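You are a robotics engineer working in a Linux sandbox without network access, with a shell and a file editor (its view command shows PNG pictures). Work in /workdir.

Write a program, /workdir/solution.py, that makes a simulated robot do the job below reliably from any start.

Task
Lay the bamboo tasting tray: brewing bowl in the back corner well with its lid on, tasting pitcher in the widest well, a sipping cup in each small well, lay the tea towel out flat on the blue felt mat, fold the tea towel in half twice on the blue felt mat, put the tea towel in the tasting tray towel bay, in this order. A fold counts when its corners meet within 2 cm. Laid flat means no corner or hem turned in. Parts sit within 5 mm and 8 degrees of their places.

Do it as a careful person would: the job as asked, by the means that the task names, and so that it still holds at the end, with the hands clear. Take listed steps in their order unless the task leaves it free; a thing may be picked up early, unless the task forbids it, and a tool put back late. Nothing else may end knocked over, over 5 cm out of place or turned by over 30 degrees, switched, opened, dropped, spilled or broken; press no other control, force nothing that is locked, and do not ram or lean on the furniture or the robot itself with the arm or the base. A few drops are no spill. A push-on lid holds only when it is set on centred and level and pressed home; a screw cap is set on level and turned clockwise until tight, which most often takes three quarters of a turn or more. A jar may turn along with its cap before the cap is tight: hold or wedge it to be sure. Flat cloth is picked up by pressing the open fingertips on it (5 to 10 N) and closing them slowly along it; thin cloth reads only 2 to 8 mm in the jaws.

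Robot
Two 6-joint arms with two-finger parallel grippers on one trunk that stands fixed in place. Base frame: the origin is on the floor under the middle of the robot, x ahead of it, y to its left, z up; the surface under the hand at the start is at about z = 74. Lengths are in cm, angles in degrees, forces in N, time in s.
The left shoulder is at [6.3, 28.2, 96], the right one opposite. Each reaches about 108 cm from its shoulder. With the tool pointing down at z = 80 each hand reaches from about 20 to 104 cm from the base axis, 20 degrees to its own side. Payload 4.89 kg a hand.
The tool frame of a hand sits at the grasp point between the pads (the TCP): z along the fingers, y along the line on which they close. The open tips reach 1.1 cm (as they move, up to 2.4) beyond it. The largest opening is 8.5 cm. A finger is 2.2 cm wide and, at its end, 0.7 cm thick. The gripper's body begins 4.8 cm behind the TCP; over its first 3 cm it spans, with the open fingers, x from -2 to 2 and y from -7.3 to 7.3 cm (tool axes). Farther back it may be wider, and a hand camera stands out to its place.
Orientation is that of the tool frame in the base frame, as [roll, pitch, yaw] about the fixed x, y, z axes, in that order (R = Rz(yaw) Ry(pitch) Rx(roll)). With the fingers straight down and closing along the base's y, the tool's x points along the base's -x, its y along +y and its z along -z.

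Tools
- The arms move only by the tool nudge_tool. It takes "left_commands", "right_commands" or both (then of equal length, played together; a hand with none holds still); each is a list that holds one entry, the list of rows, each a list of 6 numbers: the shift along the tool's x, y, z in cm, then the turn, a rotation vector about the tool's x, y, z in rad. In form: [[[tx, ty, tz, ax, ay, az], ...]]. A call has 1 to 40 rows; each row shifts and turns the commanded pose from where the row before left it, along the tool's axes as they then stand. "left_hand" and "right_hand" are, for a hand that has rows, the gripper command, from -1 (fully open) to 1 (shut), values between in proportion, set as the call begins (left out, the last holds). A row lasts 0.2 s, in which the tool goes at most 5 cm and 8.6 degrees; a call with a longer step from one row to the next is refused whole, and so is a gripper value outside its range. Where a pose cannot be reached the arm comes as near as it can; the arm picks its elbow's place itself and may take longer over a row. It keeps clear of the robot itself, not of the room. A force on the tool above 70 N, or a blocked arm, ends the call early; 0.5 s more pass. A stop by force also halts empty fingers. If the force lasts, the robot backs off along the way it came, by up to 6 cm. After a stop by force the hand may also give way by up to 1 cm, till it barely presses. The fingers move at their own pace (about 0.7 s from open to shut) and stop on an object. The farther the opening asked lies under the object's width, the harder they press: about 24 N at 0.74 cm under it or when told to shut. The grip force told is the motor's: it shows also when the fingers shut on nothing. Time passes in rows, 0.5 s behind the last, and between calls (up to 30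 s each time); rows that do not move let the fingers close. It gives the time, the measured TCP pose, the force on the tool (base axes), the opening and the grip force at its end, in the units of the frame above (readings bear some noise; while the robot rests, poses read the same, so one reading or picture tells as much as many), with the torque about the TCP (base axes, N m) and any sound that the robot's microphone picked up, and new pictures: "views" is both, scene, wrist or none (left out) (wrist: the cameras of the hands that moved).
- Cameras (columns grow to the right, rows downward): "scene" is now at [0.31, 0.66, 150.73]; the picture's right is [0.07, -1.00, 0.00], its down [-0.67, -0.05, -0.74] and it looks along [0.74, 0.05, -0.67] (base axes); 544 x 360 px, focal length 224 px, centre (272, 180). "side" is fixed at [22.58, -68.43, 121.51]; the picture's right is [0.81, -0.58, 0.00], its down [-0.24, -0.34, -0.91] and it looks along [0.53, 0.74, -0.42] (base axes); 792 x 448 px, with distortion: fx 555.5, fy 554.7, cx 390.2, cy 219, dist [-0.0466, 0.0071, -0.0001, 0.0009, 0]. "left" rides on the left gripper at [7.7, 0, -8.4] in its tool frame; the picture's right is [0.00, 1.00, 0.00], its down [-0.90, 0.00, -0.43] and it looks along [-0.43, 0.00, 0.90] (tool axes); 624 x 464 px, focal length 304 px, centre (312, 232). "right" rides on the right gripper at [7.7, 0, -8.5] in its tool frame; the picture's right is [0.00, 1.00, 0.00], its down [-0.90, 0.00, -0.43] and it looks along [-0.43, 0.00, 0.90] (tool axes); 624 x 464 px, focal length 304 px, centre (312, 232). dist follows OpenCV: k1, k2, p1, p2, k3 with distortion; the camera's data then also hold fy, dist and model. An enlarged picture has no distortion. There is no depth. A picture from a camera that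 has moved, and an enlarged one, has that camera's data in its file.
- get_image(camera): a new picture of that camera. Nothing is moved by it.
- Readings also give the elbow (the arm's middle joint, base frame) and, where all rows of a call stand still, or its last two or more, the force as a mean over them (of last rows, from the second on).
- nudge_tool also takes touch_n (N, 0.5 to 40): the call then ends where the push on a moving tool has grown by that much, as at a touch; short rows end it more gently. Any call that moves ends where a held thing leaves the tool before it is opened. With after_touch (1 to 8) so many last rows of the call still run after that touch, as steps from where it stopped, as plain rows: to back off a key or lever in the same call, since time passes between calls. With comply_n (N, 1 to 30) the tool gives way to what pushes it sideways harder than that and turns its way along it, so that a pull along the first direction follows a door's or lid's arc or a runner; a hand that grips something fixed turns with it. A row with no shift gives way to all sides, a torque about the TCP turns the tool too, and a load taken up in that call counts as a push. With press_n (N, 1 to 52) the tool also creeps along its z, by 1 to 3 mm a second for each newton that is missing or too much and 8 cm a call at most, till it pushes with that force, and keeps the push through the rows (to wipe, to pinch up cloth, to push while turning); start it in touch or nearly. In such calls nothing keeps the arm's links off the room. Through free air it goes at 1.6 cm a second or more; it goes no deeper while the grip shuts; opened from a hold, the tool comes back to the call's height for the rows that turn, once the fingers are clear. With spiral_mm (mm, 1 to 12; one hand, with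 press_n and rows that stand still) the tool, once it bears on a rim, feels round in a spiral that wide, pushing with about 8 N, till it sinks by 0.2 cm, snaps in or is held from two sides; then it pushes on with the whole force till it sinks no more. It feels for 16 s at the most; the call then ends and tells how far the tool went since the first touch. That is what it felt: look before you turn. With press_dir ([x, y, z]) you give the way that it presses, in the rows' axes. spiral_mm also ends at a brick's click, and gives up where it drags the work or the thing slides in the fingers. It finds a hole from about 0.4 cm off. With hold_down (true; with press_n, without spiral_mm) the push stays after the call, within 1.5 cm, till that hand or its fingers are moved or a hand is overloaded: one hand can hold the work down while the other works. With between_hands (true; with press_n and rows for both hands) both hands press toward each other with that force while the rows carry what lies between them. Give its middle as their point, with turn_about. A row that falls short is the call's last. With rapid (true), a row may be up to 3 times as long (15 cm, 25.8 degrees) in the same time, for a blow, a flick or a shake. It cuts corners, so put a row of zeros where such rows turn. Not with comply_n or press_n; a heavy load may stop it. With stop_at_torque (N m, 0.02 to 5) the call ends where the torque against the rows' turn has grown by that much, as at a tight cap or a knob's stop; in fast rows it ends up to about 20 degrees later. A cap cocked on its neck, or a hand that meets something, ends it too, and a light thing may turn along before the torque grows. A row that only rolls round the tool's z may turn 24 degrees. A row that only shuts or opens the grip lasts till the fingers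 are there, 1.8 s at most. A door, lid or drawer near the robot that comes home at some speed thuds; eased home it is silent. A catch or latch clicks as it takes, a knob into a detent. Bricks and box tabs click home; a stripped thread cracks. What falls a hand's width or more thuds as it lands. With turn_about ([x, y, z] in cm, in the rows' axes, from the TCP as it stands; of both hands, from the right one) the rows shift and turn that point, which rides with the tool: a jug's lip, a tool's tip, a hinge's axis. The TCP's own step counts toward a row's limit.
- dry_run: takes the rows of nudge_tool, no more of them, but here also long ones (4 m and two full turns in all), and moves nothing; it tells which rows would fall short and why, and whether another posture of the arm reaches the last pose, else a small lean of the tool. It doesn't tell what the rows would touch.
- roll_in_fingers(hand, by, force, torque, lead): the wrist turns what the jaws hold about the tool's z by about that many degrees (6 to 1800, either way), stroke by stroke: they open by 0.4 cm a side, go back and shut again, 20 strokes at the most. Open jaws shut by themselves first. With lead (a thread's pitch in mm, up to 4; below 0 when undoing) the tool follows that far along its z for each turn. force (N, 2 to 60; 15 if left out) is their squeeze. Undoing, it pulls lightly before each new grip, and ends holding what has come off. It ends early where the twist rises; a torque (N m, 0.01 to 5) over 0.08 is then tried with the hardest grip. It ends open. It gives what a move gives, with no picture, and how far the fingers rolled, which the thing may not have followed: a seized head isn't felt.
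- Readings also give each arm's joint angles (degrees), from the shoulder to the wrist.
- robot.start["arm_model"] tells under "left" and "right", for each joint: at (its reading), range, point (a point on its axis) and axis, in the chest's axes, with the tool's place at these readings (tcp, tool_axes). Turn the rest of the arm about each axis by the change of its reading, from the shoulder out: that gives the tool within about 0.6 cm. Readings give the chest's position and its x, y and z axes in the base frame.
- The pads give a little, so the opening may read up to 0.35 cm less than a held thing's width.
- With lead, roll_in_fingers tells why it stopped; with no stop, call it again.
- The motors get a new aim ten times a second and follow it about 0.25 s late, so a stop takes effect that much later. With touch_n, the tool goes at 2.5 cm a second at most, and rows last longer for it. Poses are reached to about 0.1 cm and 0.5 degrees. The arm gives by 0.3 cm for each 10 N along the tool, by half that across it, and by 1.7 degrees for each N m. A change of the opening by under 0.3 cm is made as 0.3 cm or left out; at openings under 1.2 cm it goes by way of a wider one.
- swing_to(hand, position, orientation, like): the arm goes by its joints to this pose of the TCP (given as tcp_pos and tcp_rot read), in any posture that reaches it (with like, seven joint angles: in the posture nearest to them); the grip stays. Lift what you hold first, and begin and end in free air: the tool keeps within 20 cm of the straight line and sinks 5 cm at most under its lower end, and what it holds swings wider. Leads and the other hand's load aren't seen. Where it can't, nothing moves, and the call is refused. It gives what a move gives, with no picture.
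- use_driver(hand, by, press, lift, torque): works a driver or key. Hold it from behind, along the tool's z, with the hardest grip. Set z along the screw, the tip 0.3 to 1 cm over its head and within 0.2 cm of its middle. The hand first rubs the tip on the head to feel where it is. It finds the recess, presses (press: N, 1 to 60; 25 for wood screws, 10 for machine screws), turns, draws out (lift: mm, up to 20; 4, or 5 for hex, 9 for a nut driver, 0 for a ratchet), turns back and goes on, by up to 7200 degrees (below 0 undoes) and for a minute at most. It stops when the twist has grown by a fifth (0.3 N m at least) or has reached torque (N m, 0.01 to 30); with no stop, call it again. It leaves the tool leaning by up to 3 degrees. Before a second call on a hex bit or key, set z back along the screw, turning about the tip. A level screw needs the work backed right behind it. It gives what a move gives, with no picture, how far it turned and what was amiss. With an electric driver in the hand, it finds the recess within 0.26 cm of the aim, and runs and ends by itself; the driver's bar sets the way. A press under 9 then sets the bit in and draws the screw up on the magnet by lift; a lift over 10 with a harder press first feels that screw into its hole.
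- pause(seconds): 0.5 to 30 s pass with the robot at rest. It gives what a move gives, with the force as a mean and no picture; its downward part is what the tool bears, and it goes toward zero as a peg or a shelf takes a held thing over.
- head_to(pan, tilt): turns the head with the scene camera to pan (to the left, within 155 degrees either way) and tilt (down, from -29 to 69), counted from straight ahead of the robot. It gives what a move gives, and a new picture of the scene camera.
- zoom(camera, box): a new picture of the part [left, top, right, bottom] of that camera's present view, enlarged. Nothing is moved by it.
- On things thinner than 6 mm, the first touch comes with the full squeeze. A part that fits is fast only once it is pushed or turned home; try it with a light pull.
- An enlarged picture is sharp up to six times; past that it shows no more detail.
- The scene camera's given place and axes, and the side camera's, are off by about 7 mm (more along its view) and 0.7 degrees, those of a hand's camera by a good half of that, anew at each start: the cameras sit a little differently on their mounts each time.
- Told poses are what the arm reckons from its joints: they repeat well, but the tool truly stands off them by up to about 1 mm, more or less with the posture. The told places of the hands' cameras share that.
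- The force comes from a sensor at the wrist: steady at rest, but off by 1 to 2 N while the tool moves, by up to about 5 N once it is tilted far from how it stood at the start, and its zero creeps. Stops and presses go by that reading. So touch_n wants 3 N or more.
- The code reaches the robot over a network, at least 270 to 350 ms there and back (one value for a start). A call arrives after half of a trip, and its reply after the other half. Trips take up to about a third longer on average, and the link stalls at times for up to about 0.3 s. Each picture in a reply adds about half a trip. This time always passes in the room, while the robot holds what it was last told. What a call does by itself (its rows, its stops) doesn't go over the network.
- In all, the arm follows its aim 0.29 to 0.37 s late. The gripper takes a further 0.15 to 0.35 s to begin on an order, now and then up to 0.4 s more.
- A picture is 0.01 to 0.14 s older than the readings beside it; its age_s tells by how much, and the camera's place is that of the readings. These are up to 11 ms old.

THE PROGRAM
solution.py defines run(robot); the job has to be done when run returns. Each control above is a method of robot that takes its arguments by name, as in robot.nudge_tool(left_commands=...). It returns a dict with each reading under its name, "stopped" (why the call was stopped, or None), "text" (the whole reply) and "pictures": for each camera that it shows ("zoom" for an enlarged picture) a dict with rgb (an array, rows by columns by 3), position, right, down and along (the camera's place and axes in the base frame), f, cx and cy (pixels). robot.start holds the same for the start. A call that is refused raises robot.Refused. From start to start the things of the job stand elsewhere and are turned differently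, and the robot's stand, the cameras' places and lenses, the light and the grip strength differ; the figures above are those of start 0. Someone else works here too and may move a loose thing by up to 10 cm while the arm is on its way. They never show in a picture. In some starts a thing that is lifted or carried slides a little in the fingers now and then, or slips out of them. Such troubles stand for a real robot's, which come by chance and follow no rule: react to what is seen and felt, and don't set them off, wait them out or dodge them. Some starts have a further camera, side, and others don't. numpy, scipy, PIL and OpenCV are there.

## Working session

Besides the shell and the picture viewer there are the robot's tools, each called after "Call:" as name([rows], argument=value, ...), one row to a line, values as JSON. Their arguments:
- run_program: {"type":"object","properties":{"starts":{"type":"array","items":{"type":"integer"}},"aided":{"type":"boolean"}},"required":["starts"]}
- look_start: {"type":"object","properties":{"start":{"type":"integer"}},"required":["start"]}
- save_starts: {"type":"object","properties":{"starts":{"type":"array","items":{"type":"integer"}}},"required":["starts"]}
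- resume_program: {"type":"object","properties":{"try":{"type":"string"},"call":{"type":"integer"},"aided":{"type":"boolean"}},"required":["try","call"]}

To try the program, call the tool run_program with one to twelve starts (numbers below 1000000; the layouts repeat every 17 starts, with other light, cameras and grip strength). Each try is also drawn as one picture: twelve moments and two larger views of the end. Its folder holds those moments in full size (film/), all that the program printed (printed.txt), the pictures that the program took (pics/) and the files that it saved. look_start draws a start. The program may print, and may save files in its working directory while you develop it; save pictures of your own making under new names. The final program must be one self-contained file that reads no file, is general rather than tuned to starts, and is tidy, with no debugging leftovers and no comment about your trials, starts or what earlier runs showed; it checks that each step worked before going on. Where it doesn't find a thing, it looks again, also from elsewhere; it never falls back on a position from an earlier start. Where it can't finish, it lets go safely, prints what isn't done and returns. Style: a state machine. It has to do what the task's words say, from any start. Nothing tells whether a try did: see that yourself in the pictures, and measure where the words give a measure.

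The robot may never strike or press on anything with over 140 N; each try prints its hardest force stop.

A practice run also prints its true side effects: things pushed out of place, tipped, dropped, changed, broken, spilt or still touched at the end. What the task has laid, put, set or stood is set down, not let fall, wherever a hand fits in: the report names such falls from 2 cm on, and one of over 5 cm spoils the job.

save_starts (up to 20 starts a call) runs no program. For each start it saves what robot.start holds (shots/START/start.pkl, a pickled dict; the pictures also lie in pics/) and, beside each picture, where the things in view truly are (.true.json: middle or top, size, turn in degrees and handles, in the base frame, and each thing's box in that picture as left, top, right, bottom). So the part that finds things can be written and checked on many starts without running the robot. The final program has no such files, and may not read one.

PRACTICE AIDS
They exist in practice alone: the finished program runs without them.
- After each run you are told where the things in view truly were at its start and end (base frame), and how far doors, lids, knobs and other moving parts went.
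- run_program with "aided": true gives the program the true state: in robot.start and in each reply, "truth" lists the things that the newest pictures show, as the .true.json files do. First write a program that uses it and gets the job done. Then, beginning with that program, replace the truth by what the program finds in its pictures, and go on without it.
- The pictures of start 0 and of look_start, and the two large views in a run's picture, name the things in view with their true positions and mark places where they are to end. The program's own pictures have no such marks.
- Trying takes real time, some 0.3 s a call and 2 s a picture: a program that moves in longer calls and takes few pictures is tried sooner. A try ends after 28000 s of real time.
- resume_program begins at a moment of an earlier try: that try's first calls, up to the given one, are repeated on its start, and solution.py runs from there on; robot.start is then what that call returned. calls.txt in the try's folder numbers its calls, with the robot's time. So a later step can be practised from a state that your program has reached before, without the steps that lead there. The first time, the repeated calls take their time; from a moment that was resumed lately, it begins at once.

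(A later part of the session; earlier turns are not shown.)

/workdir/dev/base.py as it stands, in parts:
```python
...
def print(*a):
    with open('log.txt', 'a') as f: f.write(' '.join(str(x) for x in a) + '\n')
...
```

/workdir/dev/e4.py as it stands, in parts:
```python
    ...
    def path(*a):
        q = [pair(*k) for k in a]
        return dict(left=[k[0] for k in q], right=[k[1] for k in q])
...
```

View /workdir/out/m.png

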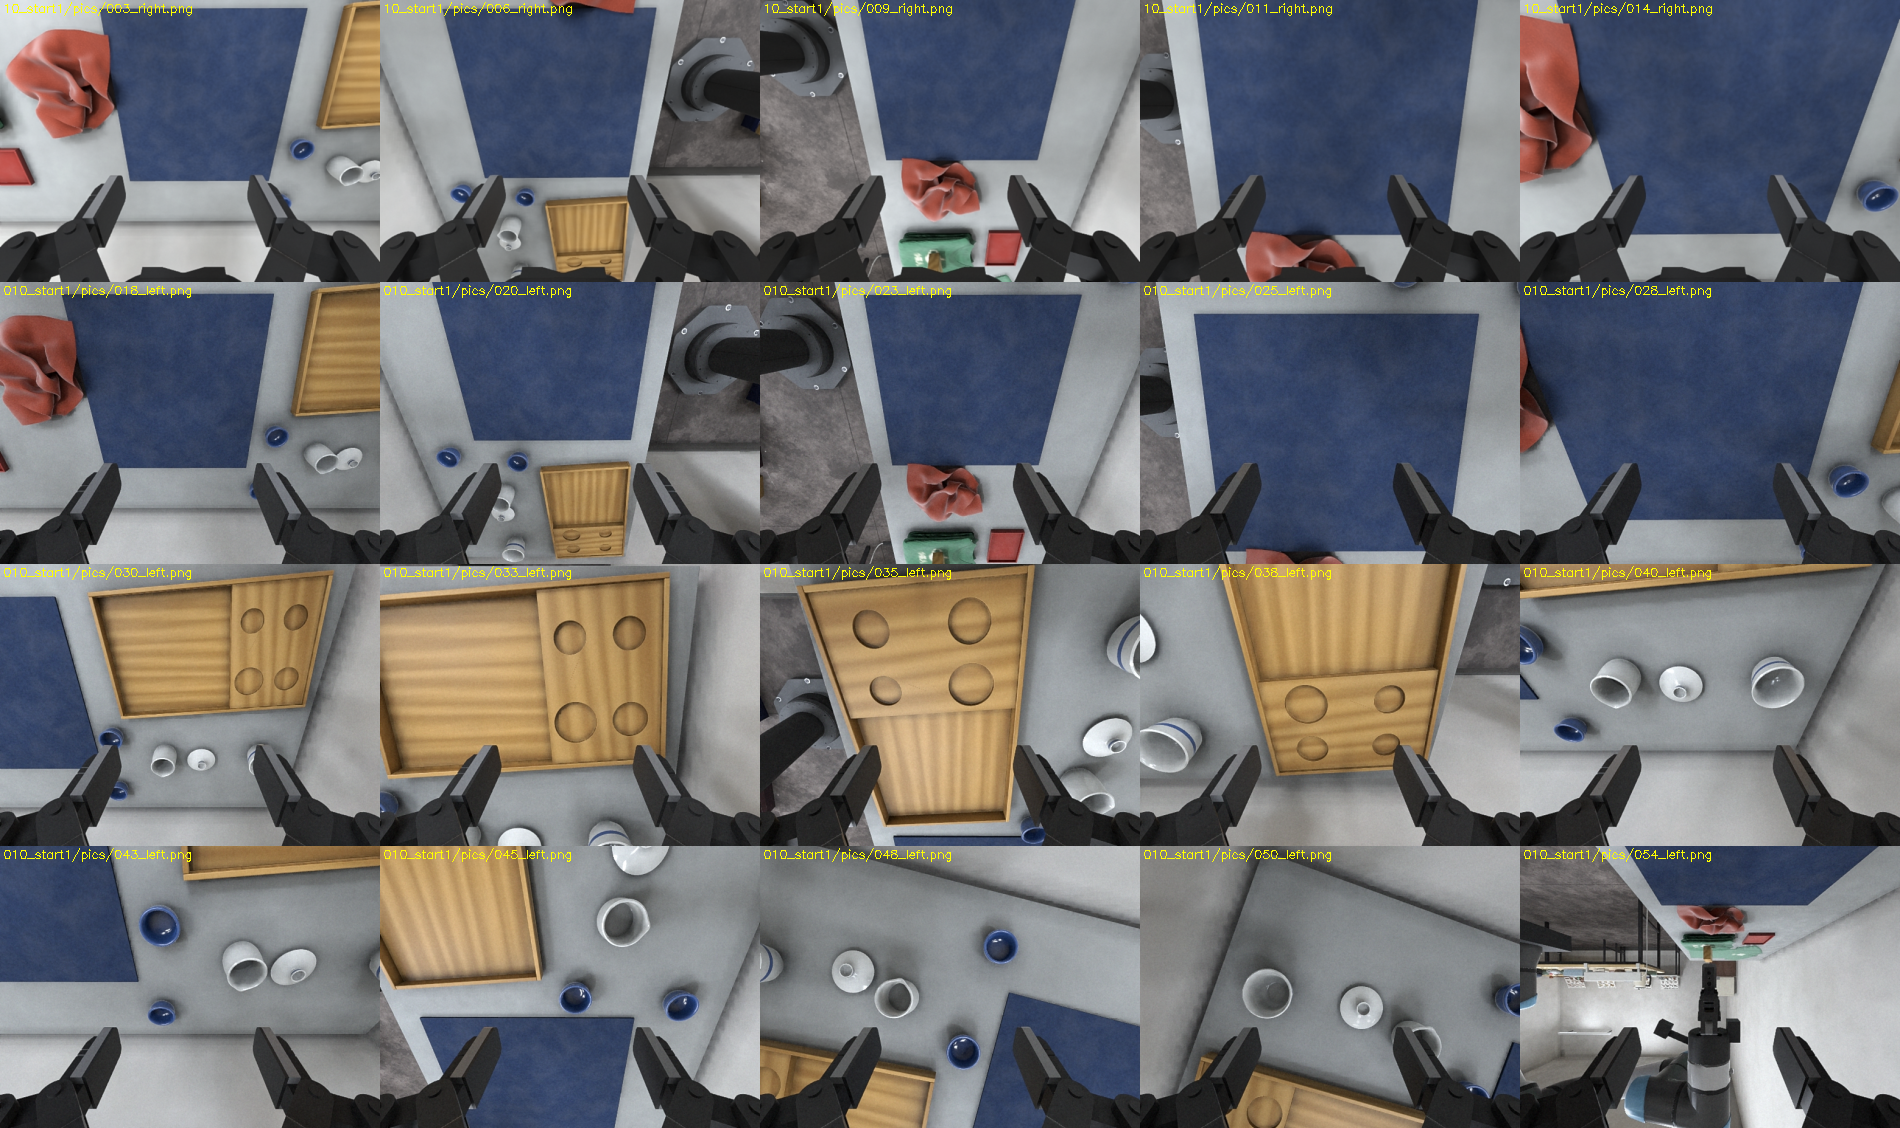

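```bash
cd /workdir && cat src/p0_geometry.py && cat src/p1_robot.py && cat dev/dbg.py && cat tools/exp.sh && ls runs | tail -20
```

```text
"""Lay the bamboo tasting tray, then spread, fold and stow the tea towel.

Lengths are in cm, angles in degrees, places in the robot's base frame.
"""
from dataclasses import dataclass, replace
from itertools import combinations, permutations, product

import cv2
import numpy as np
from scipy import ndimage
from scipy.optimize import least_squares
from scipy.spatial.transform import Rotation

HANDS = ("left", "right")
UP = np.array([0.0, 0.0, 1.0])
TABLE_Z = 74.0
MAX_OPENING = 8.5


class Trouble(Exception):
    """A step cannot be carried out."""


# ---------------------------------------------------------------- geometry

def unit(v):
    v = np.asarray(v, float)
    return v / max(np.linalg.norm(v), 1e-9)


def dist(a, b):
    return float(np.linalg.norm(np.asarray(a, float) - b))


def heading(v):
    return float(np.degrees(np.arctan2(v[1], v[0])))


def direction(angle):
    return np.array([np.cos(np.radians(angle)), np.sin(np.radians(angle))])


def wrap(angle, period=360.0):
    return (angle + period / 2) % period - period / 2


def lifted(xy, z):
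    """Points of the plane, put at height z."""
    xy = np.asarray(xy, float)[..., :2]
    return np.concatenate([xy, np.broadcast_to(z, xy.shape[:-1])[..., None]], -1)


def turn(axis, angle):
    return Rotation.from_rotvec(unit(axis) * np.radians(angle)).as_matrix()


def tool_down(yaw=0.0, lean=0.0):
    """Fingers down and closing across the heading yaw; a positive lean points them along it."""
    return turn(UP, yaw) @ turn((0, -1, 0), lean) @ np.diag([-1.0, 1.0, -1.0])


def tip_reach(opening):
    """How far the fingertips stand beyond the TCP."""
    return 2.4 - 5.7 * (1 - np.sqrt(1 - ((opening / 2 - 0.55) / 5.7) ** 2))


def beads(a, b, radius, count):
    """A capsule as rows of x, y, z, radius."""
    return np.column_stack([np.linspace(a, b, count), np.full(count, radius)])


def gap(first, second):
    """The least clearance between two sets of spheres."""
    apart = np.linalg.norm(first[:, None, :3] - second[None, :, :3], axis=-1)
    return float((apart - first[:, None, 3] - second[None, :, 3]).min())


# ---------------------------------------------------------------- arms and cameras

class Arm:
    """Closed-form kinematics of one arm, in the elbow-up posture that it starts in."""

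    def __init__(self, start, hand):
        model = start["arm_model"][hand]
        point, axis = np.array(model["point"]), np.array(model["axis"])
        self.base = point[0] + start["chest position"]
        self.side = 1.0 if hand == "left" else -1.0
        across = axis[1]

        def in_plane(v):
            return np.linalg.norm(v - across * (v @ across))

        self.upper = in_plane(point[3] - point[1])
        self.fore = in_plane(point[4] - point[3])
        self.offset = abs((point[5] - point[0]) @ across)
        self.wrist_link = abs((point[6] - point[5]) @ axis[5])
        self.tool_link = abs((model["tcp"] - point[5]) @ axis[6])

    def solve(self, position, rotation):
        """The joints' places for a tool pose, the reach left over and the wrist's roll."""
        wrist = position - self.tool_link * rotation[:, 2]
        flat = (wrist - self.base)[:2]
        swing = np.degrees(np.arcsin(min(1.0, self.offset / np.linalg.norm(flat))))
        ahead = lifted(direction(heading(flat) + self.side * swing), 0.0)
        left = np.cross(UP, ahead)
        link = unit(np.cross(rotation[:, 2], left))
        knuckle = wrist - self.wrist_link * link
        end = knuckle + self.side * self.offset * left
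        span = dist(end, self.base)
        along = (span ** 2 + self.upper ** 2 - self.fore ** 2) / (2 * span)
        chord = unit(end - self.base)
        rise = np.sqrt(max(self.upper ** 2 - along ** 2, 0.0))
        return dict(wrist=wrist, knuckle=knuckle, end=end, outward=self.side * left,
                    elbow=self.base + along * chord + rise * np.cross(chord, left),
                    spare=self.upper + self.fore - span,
                    roll=np.degrees(np.arctan2(rotation[:, 1] @ link, -rotation[:, 0] @ link)))

    def reaches(self, position, rotation, spare=0.6):
        joints = self.solve(np.asarray(position, float), rotation)
        return joints["spare"] >= spare and abs(joints["roll"]) < 170

    def spheres(self, position, rotation):
        """The forearm, the wrist, the gripper's body and the camera."""
        j = self.solve(np.asarray(position, float), rotation)
        link = unit(j["wrist"] - j["knuckle"])

        def on_tool(*local):
            return position + rotation @ local

        return np.vstack([
            beads(j["elbow"], j["elbow"] - 14 * j["outward"], 5.8, 3),
            beads(j["elbow"], j["end"], 4.2, 9),
            beads(j["end"] + 2 * j["outward"], j["knuckle"], 4.2, 5),
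            beads(j["knuckle"] - 2 * link, j["wrist"], 4.2, 4),
            beads(j["wrist"] - 2 * rotation[:, 2], on_tool(0, 0, -11), 4.3, 5),
            beads(on_tool(0, -4.5, -6), on_tool(0, 4.5, -6), 2.6, 4),
            beads(on_tool(8, 0, -9.5), on_tool(8, 0, -9.5), 3.0, 1)])


@dataclass
class View:
    """A picture with the pose and the lens of its camera."""
    rgb: np.ndarray
    position: np.ndarray
    axes: np.ndarray
    focal: float
    centre: np.ndarray

    @classmethod
    def of(cls, picture):
        axes = np.column_stack([picture["right"], picture["down"], picture["along"]])
        return cls(picture["rgb"], np.array(picture["position"], float), Rotation.from_matrix(axes).as_matrix(),
                   picture["f"], np.array([picture["cx"], picture["cy"]]))

    def shifted(self, error):
        """The same picture with a mounting error (cm and rad, in the camera's axes) taken out."""
        return replace(self, position=self.position + self.axes @ error[:3],
                       axes=self.axes @ Rotation.from_rotvec(error[3:6]).as_matrix())

    def project(self, points):
        local = (np.asarray(points, float) - self.position) @ self.axes
        return self.centre + self.focal * local[..., :2] / np.maximum(local[..., 2:], 1e-3)

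    def rays(self, pixels):
        return lifted((np.asarray(pixels, float) - self.centre) / self.focal, 1.0) @ self.axes.T

    def on_plane(self, pixels, z):
        rays = self.rays(pixels)
        return (self.position + rays * (z - self.position[2]) / rays[..., 2:])[..., :2]

    def sample(self, image, points, outside=0.0):
        """The values of an image of this view's size at a 2-D array of points."""
        uv = np.clip(self.project(points) - 0.5, -9, 9999).astype(np.float32)
        return cv2.remap(image, uv[..., 0], uv[..., 1], cv2.INTER_LINEAR,
                         borderMode=cv2.BORDER_CONSTANT, borderValue=(outside,) * 3)


class Body:
    """The robot's controls in terms of poses in the base frame."""

    def __init__(self, robot):
        self.robot = robot
        self.state = robot.start
        self.arm = {hand: Arm(robot.start, hand) for hand in HANDS}
        self.camera_error = {hand: np.zeros(6) for hand in HANDS}

    def position(self, hand):
        return np.array(self.state[hand + "_tcp_pos"], float)

    def rotation(self, hand):
        return Rotation.from_euler("xyz", self.state[hand + "_tcp_rot"], degrees=True).as_matrix()

    def pose(self, hand):
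        return self.position(hand), self.rotation(hand)

    def opening(self, hand):
        return self.state[hand + "_grip_width"]

    def squeeze(self, hand):
        return self.state[hand + "_finger_force"]

    def force(self, hand):
        return np.array(self.state.get(hand + "_mean force", self.state[hand + "_ft_force"]), float)

    def look(self, hand):
        picture = self.robot.get_image(camera=hand)["pictures"][hand]
        return View.of(picture).shifted(self.camera_error[hand])

    def rows(self, paths, step, settle):
        """Rows that take the hands through their lists of poses in step with each other."""
        rows = {hand: [] for hand in paths}
        now = {hand: self.pose(hand) for hand in paths}
        for goals in zip(*paths.values()):
            legs, count = {}, 1
            for hand, (position, rotation) in zip(paths, goals):
                shift = position - now[hand][0]
                spin = Rotation.from_matrix(now[hand][1].T @ rotation).as_rotvec()
                count = max(count, int(np.ceil(max(np.linalg.norm(shift) / step, np.linalg.norm(spin) / 0.145))))
                legs[hand] = shift, spin
            for hand, (shift, spin) in legs.items():
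                position, rotation = now[hand]
                for _ in range(count):
                    rows[hand].append([*(rotation.T @ shift / count).tolist(), *(spin / count).tolist()])
                    rotation = rotation @ Rotation.from_rotvec(spin / count).as_matrix()
                now[hand] = position + shift, rotation
        return {hand: part + [[0.0] * 6] * settle for hand, part in rows.items()}

    def move(self, paths, step=4.5, opening=None, settle=0, **options):
        """Follow the paths (hand: list of poses); gives the reason if the motion was stopped."""
        rows = self.rows(paths, step, settle)
        for first in range(0, len(next(iter(rows.values()))), 40):
            call = {hand + "_commands": [part[first:first + 40]] for hand, part in rows.items()}
            if opening is not None and first == 0:
                call.update({hand + "_hand": float(1 - 2 * opening / MAX_OPENING) for hand in rows})
            self.state = self.robot.nudge_tool(**call, **options)
            if self.state["stopped"]:
                return self.state["stopped"]
        return None

    def hold(self, hands, rows=1, **options):
        """Rows that stand still, for working the fingers or pressing."""
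        return self.move({hand: [] for hand in hands}, settle=rows, **options)

    def shift(self, hands, by, **options):
        return self.move({hand: [(self.position(hand) + by, self.rotation(hand))] for hand in hands}, **options)


# ---- development helpers
import pickle, time, builtins, re
_T0 = time.time()
def log(*a):
    with open('log.txt', 'a') as f: f.write(' '.join(str(x) for x in a) + '\n')
np.set_printoptions(precision=2, suppress=True, linewidth=200)
class Spy:
    def __init__(s, robot):
        s._r = robot; s.start = robot.start; s.Refused = robot.Refused; s.n = 0; s.truth = {}; s.tw = None; s._note(robot.start)
    def _note(s, r):
        for t in r.get('truth') or []:
            s.truth[t['name']] = t
            if t['name'] == 'tea towel':
                if s.tw is None or t['own_corners'] != s.tw['own_corners']: log('      tw', t['own_corners'], t['top_z'], t['lies_open'])
                s.tw = t
    def __getattr__(s, name):
        f = getattr(s._r, name)
        def g(**k):
            r = f(**k); s.n += 1
            if name == 'nudge_tool':
                hs = [h for h in ('left', 'right') if h + '_commands' in k]
                o = {a: b for a, b in k.items() if a in ('press_n', 'touch_n', 'spiral_mm')}
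                log(f"  [{s.n} t={r['time_s']} {time.time()-_T0:.0f}s n={len(k[hs[0]+'_commands'][0])} {o or ''}]", *[f"{h[0]} {r[h+'_tcp_pos']} F{r[h+'_ft_force']} w={r[h+'_grip_width']} g={r[h+'_finger_force']}" for h in hs], (r['stopped'] or '')[:90])
                for l in r['text'].split('\n'):
                    if l.split(':')[0] not in r and not l.startswith('stopped'): log('      >', l[:200])
            elif name == 'dry_run': log(f"  [{s.n} dry]", r['text'][:200])
            elif name != 'get_image': log(f"  [{s.n} {name}]")
            else: log(f"  [{s.n} pic {k['camera']}]")
            s._note(r)
            return r
        return g
def which(robot):
    return int(np.argmin(np.linalg.norm(np.array([[70.15, 30.19, 101.57], [63.51, 34.08, 103.96], [52.51, 30.75, 98.34], [56.02, 32.42, 102.75], [63.52, 26.09, 102.34], [67.89, 40.35, 104.45], [52.42, 29.17, 98.96], [69.75, 31.92, 101.77], [66.79, 31.86, 104.71], [67.82, 31.49, 98.75], [56.86, 23.07, 106.98], [53.35, 32.15, 99.97], [59.67, 20.04, 105.21], [66.89, 32.83, 103.63], [65.36, 34.39, 104.49], [56.09, 25.23, 99.61], [64.35, 37.31, 106.19]]) - robot.start['left_tcp_pos'], axis=1)))
#!/bin/bash
# exp.sh file... : all src but the job's run(), plus helpers and the experiment
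cd /workdir; cat src/p*.py dev/dbg.py "$@" > solution.py; python3 -m py_compile solution.py && date
009_start0
009_start1
009_start10
009_start11
009_start2
009_start3
009_start4
009_start5
009_start6
009_start7
009_start8
009_start9
010_start0
010_start1
010_start10
010_start11
010_start12
010_start3
010_start4
010_start5
```

```bash
cd /workdir && cat dev/e7.py && cat shots/0/pics/000_scene.true.json | head -150 && ls shots/0/pics && cat tools/mont.py tools/show.sh
```

```text
def run(robot):
    robot = Spy(robot); b = Body(robot); idx = {}
    def shot(name, h, p, R, **o):
        b.move({h: [(np.array(p, float), R)], **o}, settle=1)
        r = robot.get_image(camera=h); pic = dict(r['pictures'][h]); pic['tool'] = b.pose(h); idx[name] = pic
    P = lambda *a: np.array(a, float)
    b.move({'left': [(P(62, 28, 102), tool_down())], 'right': [(P(78, -8, 103), tool_down(0))]})
    for k, (p, y, l) in enumerate([((78, -8, 103), 0, 0), ((78, -8, 103), 90, 0), ((78, -8, 103), -90, 0), ((80, -8, 90), -90, -15), ((78, -8, 88), 0, 0)]):
        shot(f'rmat{k}', 'right', p, tool_down(y, l))
    b.move({'right': [(P(66, -36, 102), tool_down())]})
    for k, (p, y, l) in enumerate([((77, -2, 103), 0, 0), ((77, -2, 103), 90, 0), ((77, -2, 103), -90, 0), ((80, -3, 90), -90, -15), ((78, -3, 88), 0, 0)]):
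        shot(f'lmat{k}', 'left', p, tool_down(y, l))
    for k, (p, y, l) in enumerate([((74, 33, 100), 0, 0), ((76, 43, 88), 0, -15), ((74, 43, 88), -90, 0), ((74, 42, 88), 90, 0)]):
        shot(f'tray{k}', 'left', p, tool_down(y, l))
    for k, (p, y, l) in enumerate([((90, 40, 92), 0, 15), ((90, 20, 92), 0, 15), ((88, 22, 92), -90, 0), ((94, 20, 92), -165, -25), ((94, 40, 92), -160, -25)]):
        shot(f'obj{k}', 'left', p, tool_down(y, l))
    for k in idx: idx[k]['rgb'] = cv2.imencode('.png', idx[k]['rgb'])[1]
    pickle.dump(idx, open('views.pkl', 'wb'))
    if which(robot) < 2:
        b.move({'left': [(P(75, 20, 100), tool_down(-90, 40))], 'right': [(P(75, -10, 92), tool_down(0))]})
        b.move({'left': [(P(75, 12, 98), tool_down(-90, 65))]})
        robot.get_image(camera='left')
{"time_s": 0.0, "things": [{"name": "bamboo tasting tray", "centre": [73.7, 30.3, 75.1], "size": [35.6, 21.6, 2.2], "yaw": -91.0, "tilt": 0, "foot_top_z": [74.0, 76.2], "box": [175, 173, 262, 213]}, {"name": "brewing bowl", "centre": [91.9, 48.8, 76.4], "size": [6.4, 6.2, 4.8], "yaw": -7.0, "tilt": 0, "foot_top_z": [74.0, 78.8], "box": [187, 157, 200, 169]}, {"name": "tasting pitcher", "centre": [90.9, 25.2, 76.4], "size": [5.0, 5.0, 4.8], "yaw": -3.0, "tilt": 0, "foot_top_z": [74.0, 78.8], "box": [233, 160, 243, 173]}, {"name": "sipping cup", "centre": [91.5, 16.2, 75.4], "size": [4.8, 4.8, 2.8], "yaw": 2.0, "tilt": 0, "foot_top_z": [74.0, 76.8], "box": [251, 164, 260, 172]}, {"name": "sipping cup", "centre": [104.1, 18.1, 75.4], "size": [4.8, 4.8, 2.8], "yaw": -13.0, "tilt": 0, "foot_top_z": [74.0, 76.8], "box": [251, 150, 259, 158]}, {"name": "brewing bowl lid", "centre": [96.8, 34.3, 75.3], "size": [6.4, 6.4, 2.6], "yaw": 4.0, "tilt": 0, "foot_top_z": [74.0, 76.6], "box": [218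, 158, 230, 166]}, {"name": "tea towel", "centre": [77.4, -31.9, 75.4], "corners": [[79.9, -23.4, 74.9], [66.9, -22.2, 74.7], [73.8, -42.5, 74.9], [85.7, -37.3, 75.5]], "top_z": 78.1, "own_corners": [[80.0, -33.5, 74.1], [85.5, -37.3, 74.1], [72.6, -39.1, 74.1], [66.9, -22.2, 74.7]], "lies_open": 0.37, "box": [334, 178, 379, 213]}, {"name": "blue felt mat", "top": [81.0, -5.5, 74.4], "size": [35.0, 36.0], "yaw": -90.0}, {"name": "tasting tray towel bay", "top": [73.6, 23.5, 74.6], "size": [20.2, 19.8], "yaw": -91.0}, {"name": "bamboo size sign", "centre": [74.0, -56.0, 80.9], "size": [9.0, 3.0, 5.5], "yaw": -85.0, "tilt": 0, "foot_top_z": [78.1, 83.7], "box": [401, 184, 429, 198]}]}000_left.json
000_left.png
000_left.true.json
000_right.json
000_right.png
000_right.true.json
000_scene.json
000_scene.png
000_scene.true.json
000_side.json
000_side.png
000_side.true.json
import sys,cv2,numpy as np
out=sys.argv[1]; cols=int(sys.argv[2]); w=int(sys.argv[3])
ims=[]
for f in sys.argv[4:]:
    im=cv2.imread(f); h=int(im.shape[0]*w/im.shape[1])
    im=cv2.resize(im,(w,h),interpolation=cv2.INTER_AREA if w<im.shape[1] else cv2.INTER_CUBIC)
    cv2.putText(im,f[-28:],(3,12),0,0.4,(0,255,255),1)
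    ims.append(im)
H=max(i.shape[0] for i in ims)
ims=[cv2.copyMakeBorder(i,0,H-i.shape[0],0,0,0) for i in ims]
while len(ims)%cols: ims.append(ims[0]*0)
cv2.imwrite(out,np.vstack([np.hstack(ims[i:i+cols]) for i in range(0,len(ims),cols)]))
#!/bin/bash
# show.sh N cols width : montage of v_*.png of the last N runs
cd /workdir; ds=$(ls -d runs/* | tail -$1)
python3 tools/mont.py out/m.png $2 $3 $(for d in $ds; do ls $d/v_*.png; done)
```

```bash
cd /workdir && cat > dev/data.py <<'E'
import pickle, json, glob, sys, cv2, numpy as np
sys.path.insert(0,'/workdir')
def lib():
    ns={}
    src=''.join(open(f).read() for f in sorted(glob.glob('/workdir/src/p*.py')))
    open('/workdir/out/lib_.py','w').write(src)
    sys.path.insert(0,'/workdir/out')
    import importlib, lib_
    return importlib.reload(lib_)
def views(s, run='010'):
    d=pickle.load(open(f'/workdir/runs/{run}_start{s}/views.pkl','rb'))
    for k in d: d[k]['rgb']=cv2.imdecode(d[k]['rgb'],1)
    return d
def truth(s):
    T=[]
    seen=set()
    for f in sorted(glob.glob(f'/workdir/shots/{s}/pics/*.true.json')):
        for t in json.load(open(f))['things']:
            k=(t['name'],tuple(t.get('centre',t.get('top'))))
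            if k not in seen: seen.add(k); T.append(t)
    return T
def start(s): return pickle.load(open(f'/workdir/shots/{s}/start.pkl','rb'))
def save(f,rgb): cv2.imwrite('/workdir/out/'+f, rgb[...,::-1] if rgb.ndim==3 else rgb)
def grid(ims,cols):
    H=max(i.shape[0] for i in ims); W=max(i.shape[1] for i in ims)
    ims=[cv2.copyMakeBorder(i if i.ndim==3 else np.dstack([i]*3),0,H-i.shape[0],0,W-i.shape[1],0) for i in ims]
    while len(ims)%cols: ims.append(ims[0]*0)
    return np.vstack([np.hstack(ims[i:i+cols]) for i in range(0,len(ims),cols)])
S=[0,1,3,4,5,10,11,12]
E
cat > /tmp/a.py <<'E'
import sys; sys.path.insert(0,'/workdir/dev')
from data import *
d=views(0)
save('m.png',grid([d[k]['rgb'] for k in ['lmat0','lmat1','lmat3','tray0','tray1','tray2','tray3','obj3','obj4']],3))
E
python3 /tmp/a.py
```

```text
(no output)
```

View /workdir/out/m.png

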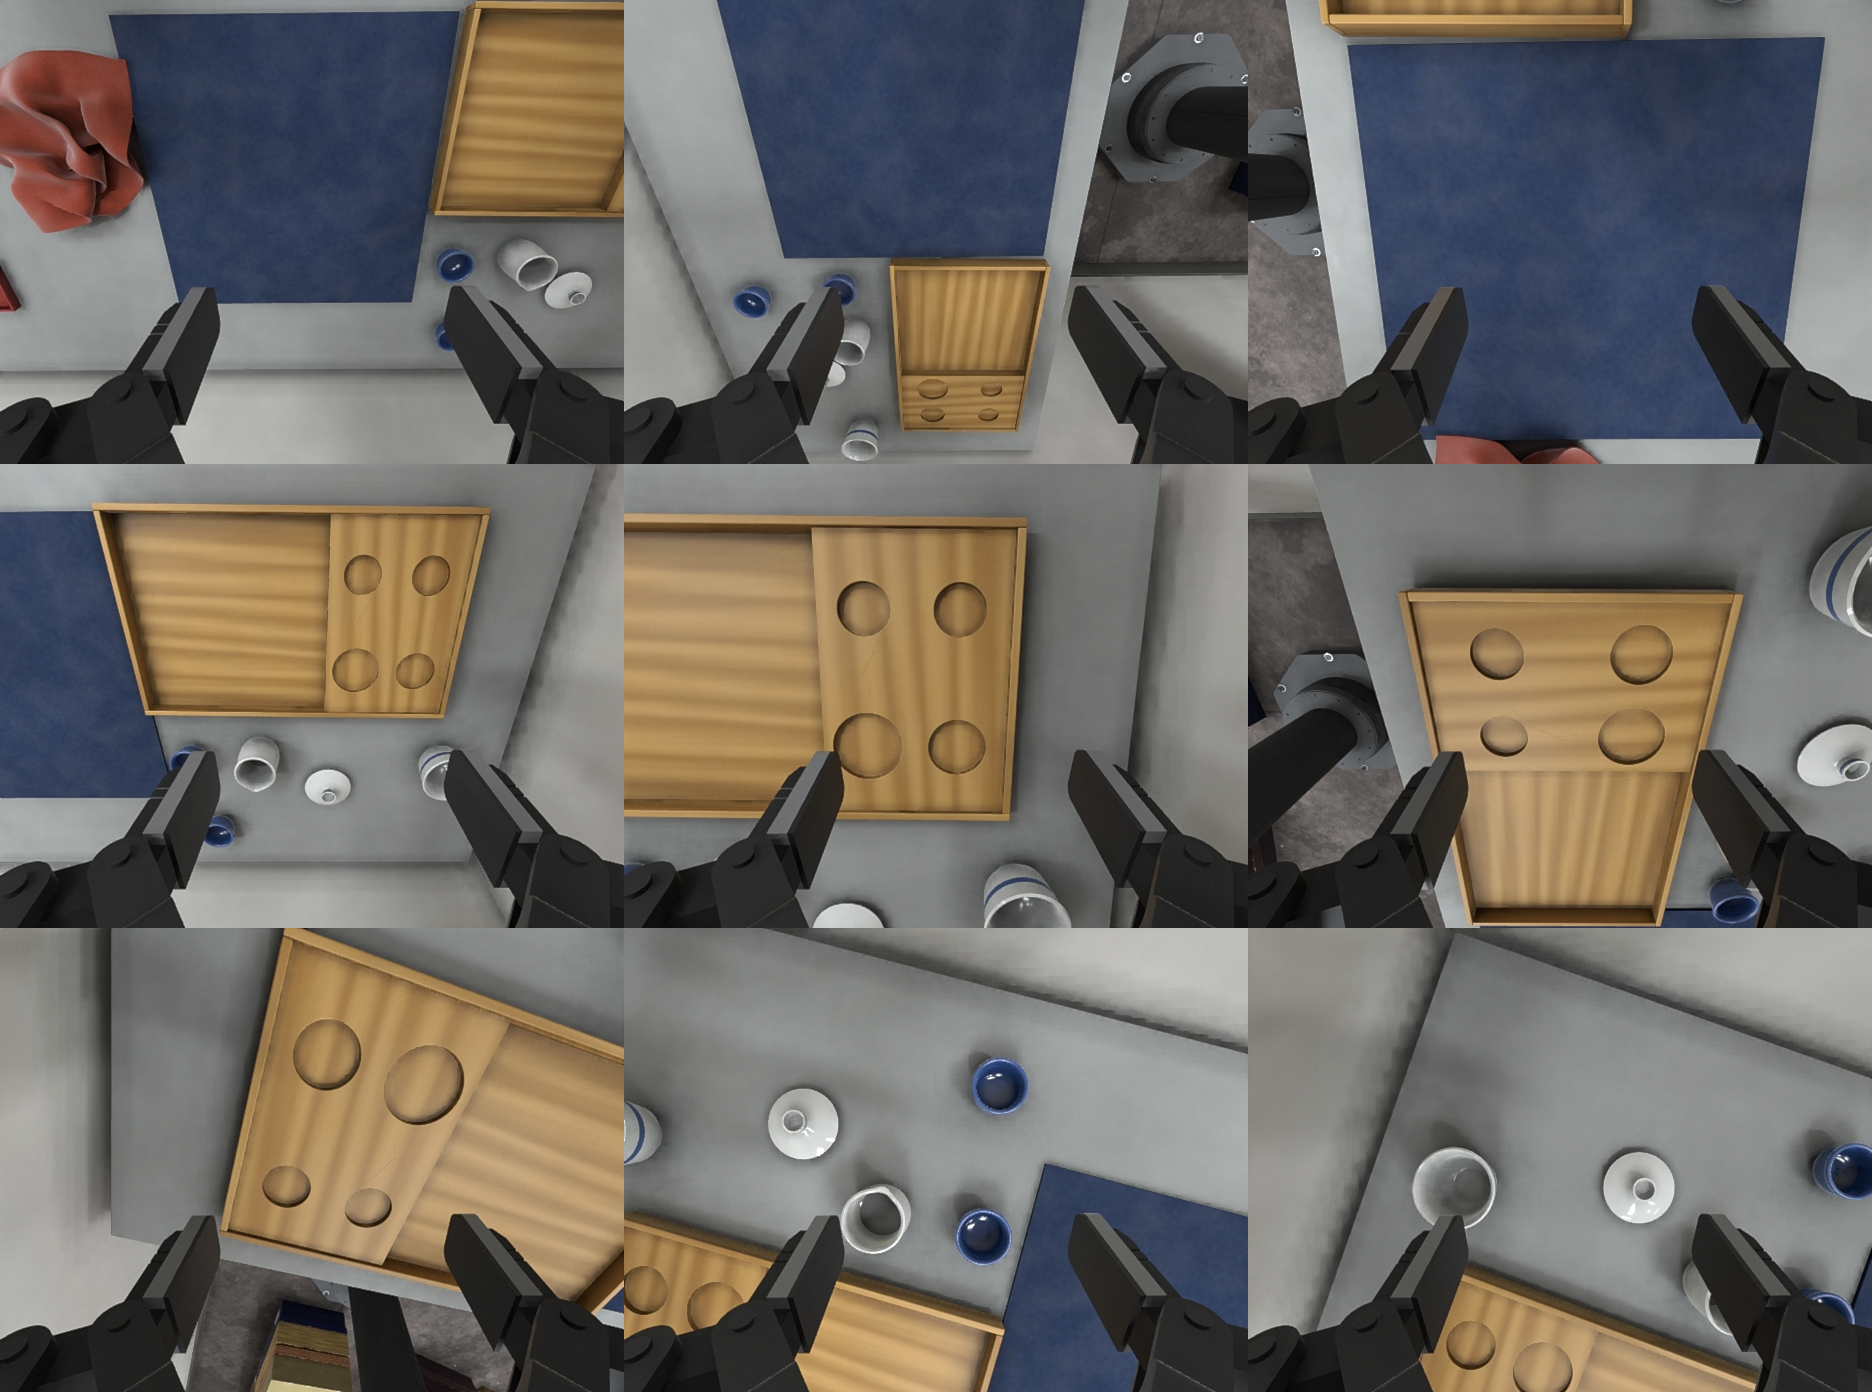

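```bash
cd /workdir && cat > /tmp/a.py <<'E'
import sys; sys.path.insert(0,'/workdir/dev')
from data import *
ims=[]
for s in range(17):
    st=start(s); ims.append(cv2.resize(st['pictures']['scene']['rgb'][100:260,120:460],None,fx=1.1,fy=1.1))
    T={t['name']:t for t in truth(s)}
    print(s,T['blue felt mat']['top'],T['bamboo tasting tray']['centre'],T['bamboo tasting tray']['yaw'],T['tasting tray towel bay']['top'],[ (n[:8],T[n]['yaw']) for n in ('brewing bowl','brewing bowl lid','tasting pitcher') if n in T], st['chest position'], st['head pan, tilt'])
save('m.png',grid(ims,5))
E
python3 /tmp/a.py
```

```text
0 [81.0, -5.5, 74.4] [73.7, 30.3, 75.1] -91.0 [73.6, 23.5, 74.6] [('brewing ', -7.0), ('brewing ', 4.0), ('tasting ', -3.0)] [-0.02, 0.01, 95.99] [4.2, 42.4]
1 [81.0, -5.5, 74.4] [72.2, 36.6, 75.1] -86.0 [72.7, 29.8, 74.6] [('brewing ', 17.0), ('brewing ', 3.0), ('tasting ', -7.0)] [0.01, 0.01, 95.99] [5.5, 42.9]
2 [81.0, -5.5, 74.4] [74.0, 32.7, 75.1] -86.0 [74.4, 25.9, 74.6] [('brewing ', 11.0), ('brewing ', 2.0), ('tasting ', -10.0)] [0.0, 0.02, 95.98] [-1.0, 44.5]
3 [81.0, -5.5, 74.4] [72.8, 36.4, 75.1] -96.0 [72.1, 29.6, 74.6] [('brewing ', -22.0), ('brewing ', -14.0), ('tasting ', -4.0)] [-0.0, 0.0, 96.0] [6.9, 43.6]
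4 [81.0, -5.5, 74.4] [71.6, 35.5, 75.1] -88.0 [71.8, 28.7, 74.6] [('brewing ', -3.0), ('brewing ', 3.0), ('tasting ', 12.0)] [0.01, -0.01, 96.01] [4.4, 43.5]
5 [81.0, -5.5, 74.4] [73.3, 36.4, 75.1] -94.0 [72.8, 29.6, 74.6] [('brewing ', 16.0), ('brewing ', 3.0), ('tasting ', 0.0)] [-0.01, -0.0, 95.99] [4.0, 43.5]
6 [81.0, -5.5, 74.4] [72.8, 34.3, 75.1] -91.0 [72.6, 27.5, 74.6] [('brewing ', -24.0), ('brewing ', 4.0), ('tasting ', 4.0)] [0.0, -0.0, 96.0] [-6.1, 30.9]
7 [81.0, -5.5, 74.4] [74.0, 35.4, 75.1] -88.0 [74.2, 28.6, 74.6] [('brewing ', 4.0), ('brewing ', -6.0), ('tasting ', -6.0)] [0.01, -0.02, 96.01] [11.0, 45.5]
8 [81.0, -5.5, 74.4] [74.0, 32.0, 75.1] -90.0 [74.0, 25.2, 74.6] [('brewing ', -3.0), ('brewing ', 27.0), ('tasting ', -2.0)] [-0.01, 0.01, 96.01] [-2.0, 39.4]
9 [81.0, -5.5, 74.4] [74.6, 33.8, 75.1] -89.0 [74.7, 27.0, 74.6] [('brewing ', -1.0), ('brewing ', 1.0), ('tasting ', -4.0)] [-0.02, -0.0, 96.0] [0.5, 43.7]
10 [81.0, -5.5, 74.4] [72.3, 32.0, 75.1] -94.0 [71.8, 25.2, 74.6] [('brewing ', 5.0), ('brewing ', -15.0), ('tasting ', -9.0)] [-0.0, 0.01, 95.99] [4.4, 43.1]
11 [81.0, -5.5, 74.4] [73.4, 36.6, 75.1] -89.0 [73.6, 29.8, 74.6] [('brewing ', 2.0), ('brewing ', 1.0), ('tasting ', -5.0)] [0.02, -0.01, 96.0] [5.8, 44.1]
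12 [81.0, -5.5, 74.4] [74.0, 30.4, 75.1] -93.0 [73.6, 23.7, 74.6] [('brewing ', 23.0), ('brewing ', 1.0), ('tasting ', 7.0)] [-0.02, -0.01, 96.0] [-1.2, 44.1]
13 [81.0, -5.5, 74.4] [73.9, 32.3, 75.1] -85.0 [74.4, 25.5, 74.6] [('brewing ', 20.0), ('brewing ', -13.0), ('tasting ', 8.0)] [0.0, 0.01, 95.99] [2.6, 42.7]
14 [81.0, -5.5, 74.4] [72.4, 36.4, 75.1] -92.0 [72.1, 29.6, 74.6] [('brewing ', 34.0), ('brewing ', 14.0), ('tasting ', 0.0)] [0.0, -0.01, 96.0] [5.0, 43.7]
15 [81.0, -5.5, 74.4] [74.5, 31.7, 75.1] -92.0 [74.3, 24.9, 74.6] [('brewing ', 23.0), ('brewing ', 27.0), ('tasting ', -5.0)] [-0.0, 0.01, 96.0] [-1.9, 44.2]
16 [81.0, -5.5, 74.4] [72.1, 30.2, 75.1] -92.0 [72.0, 23.4, 74.6] [('brewing ', -1.0), ('brewing ', 27.0), ('tasting ', -25.0)] [0.0, -0.01, 96.0] [3.3, 43.5]
```

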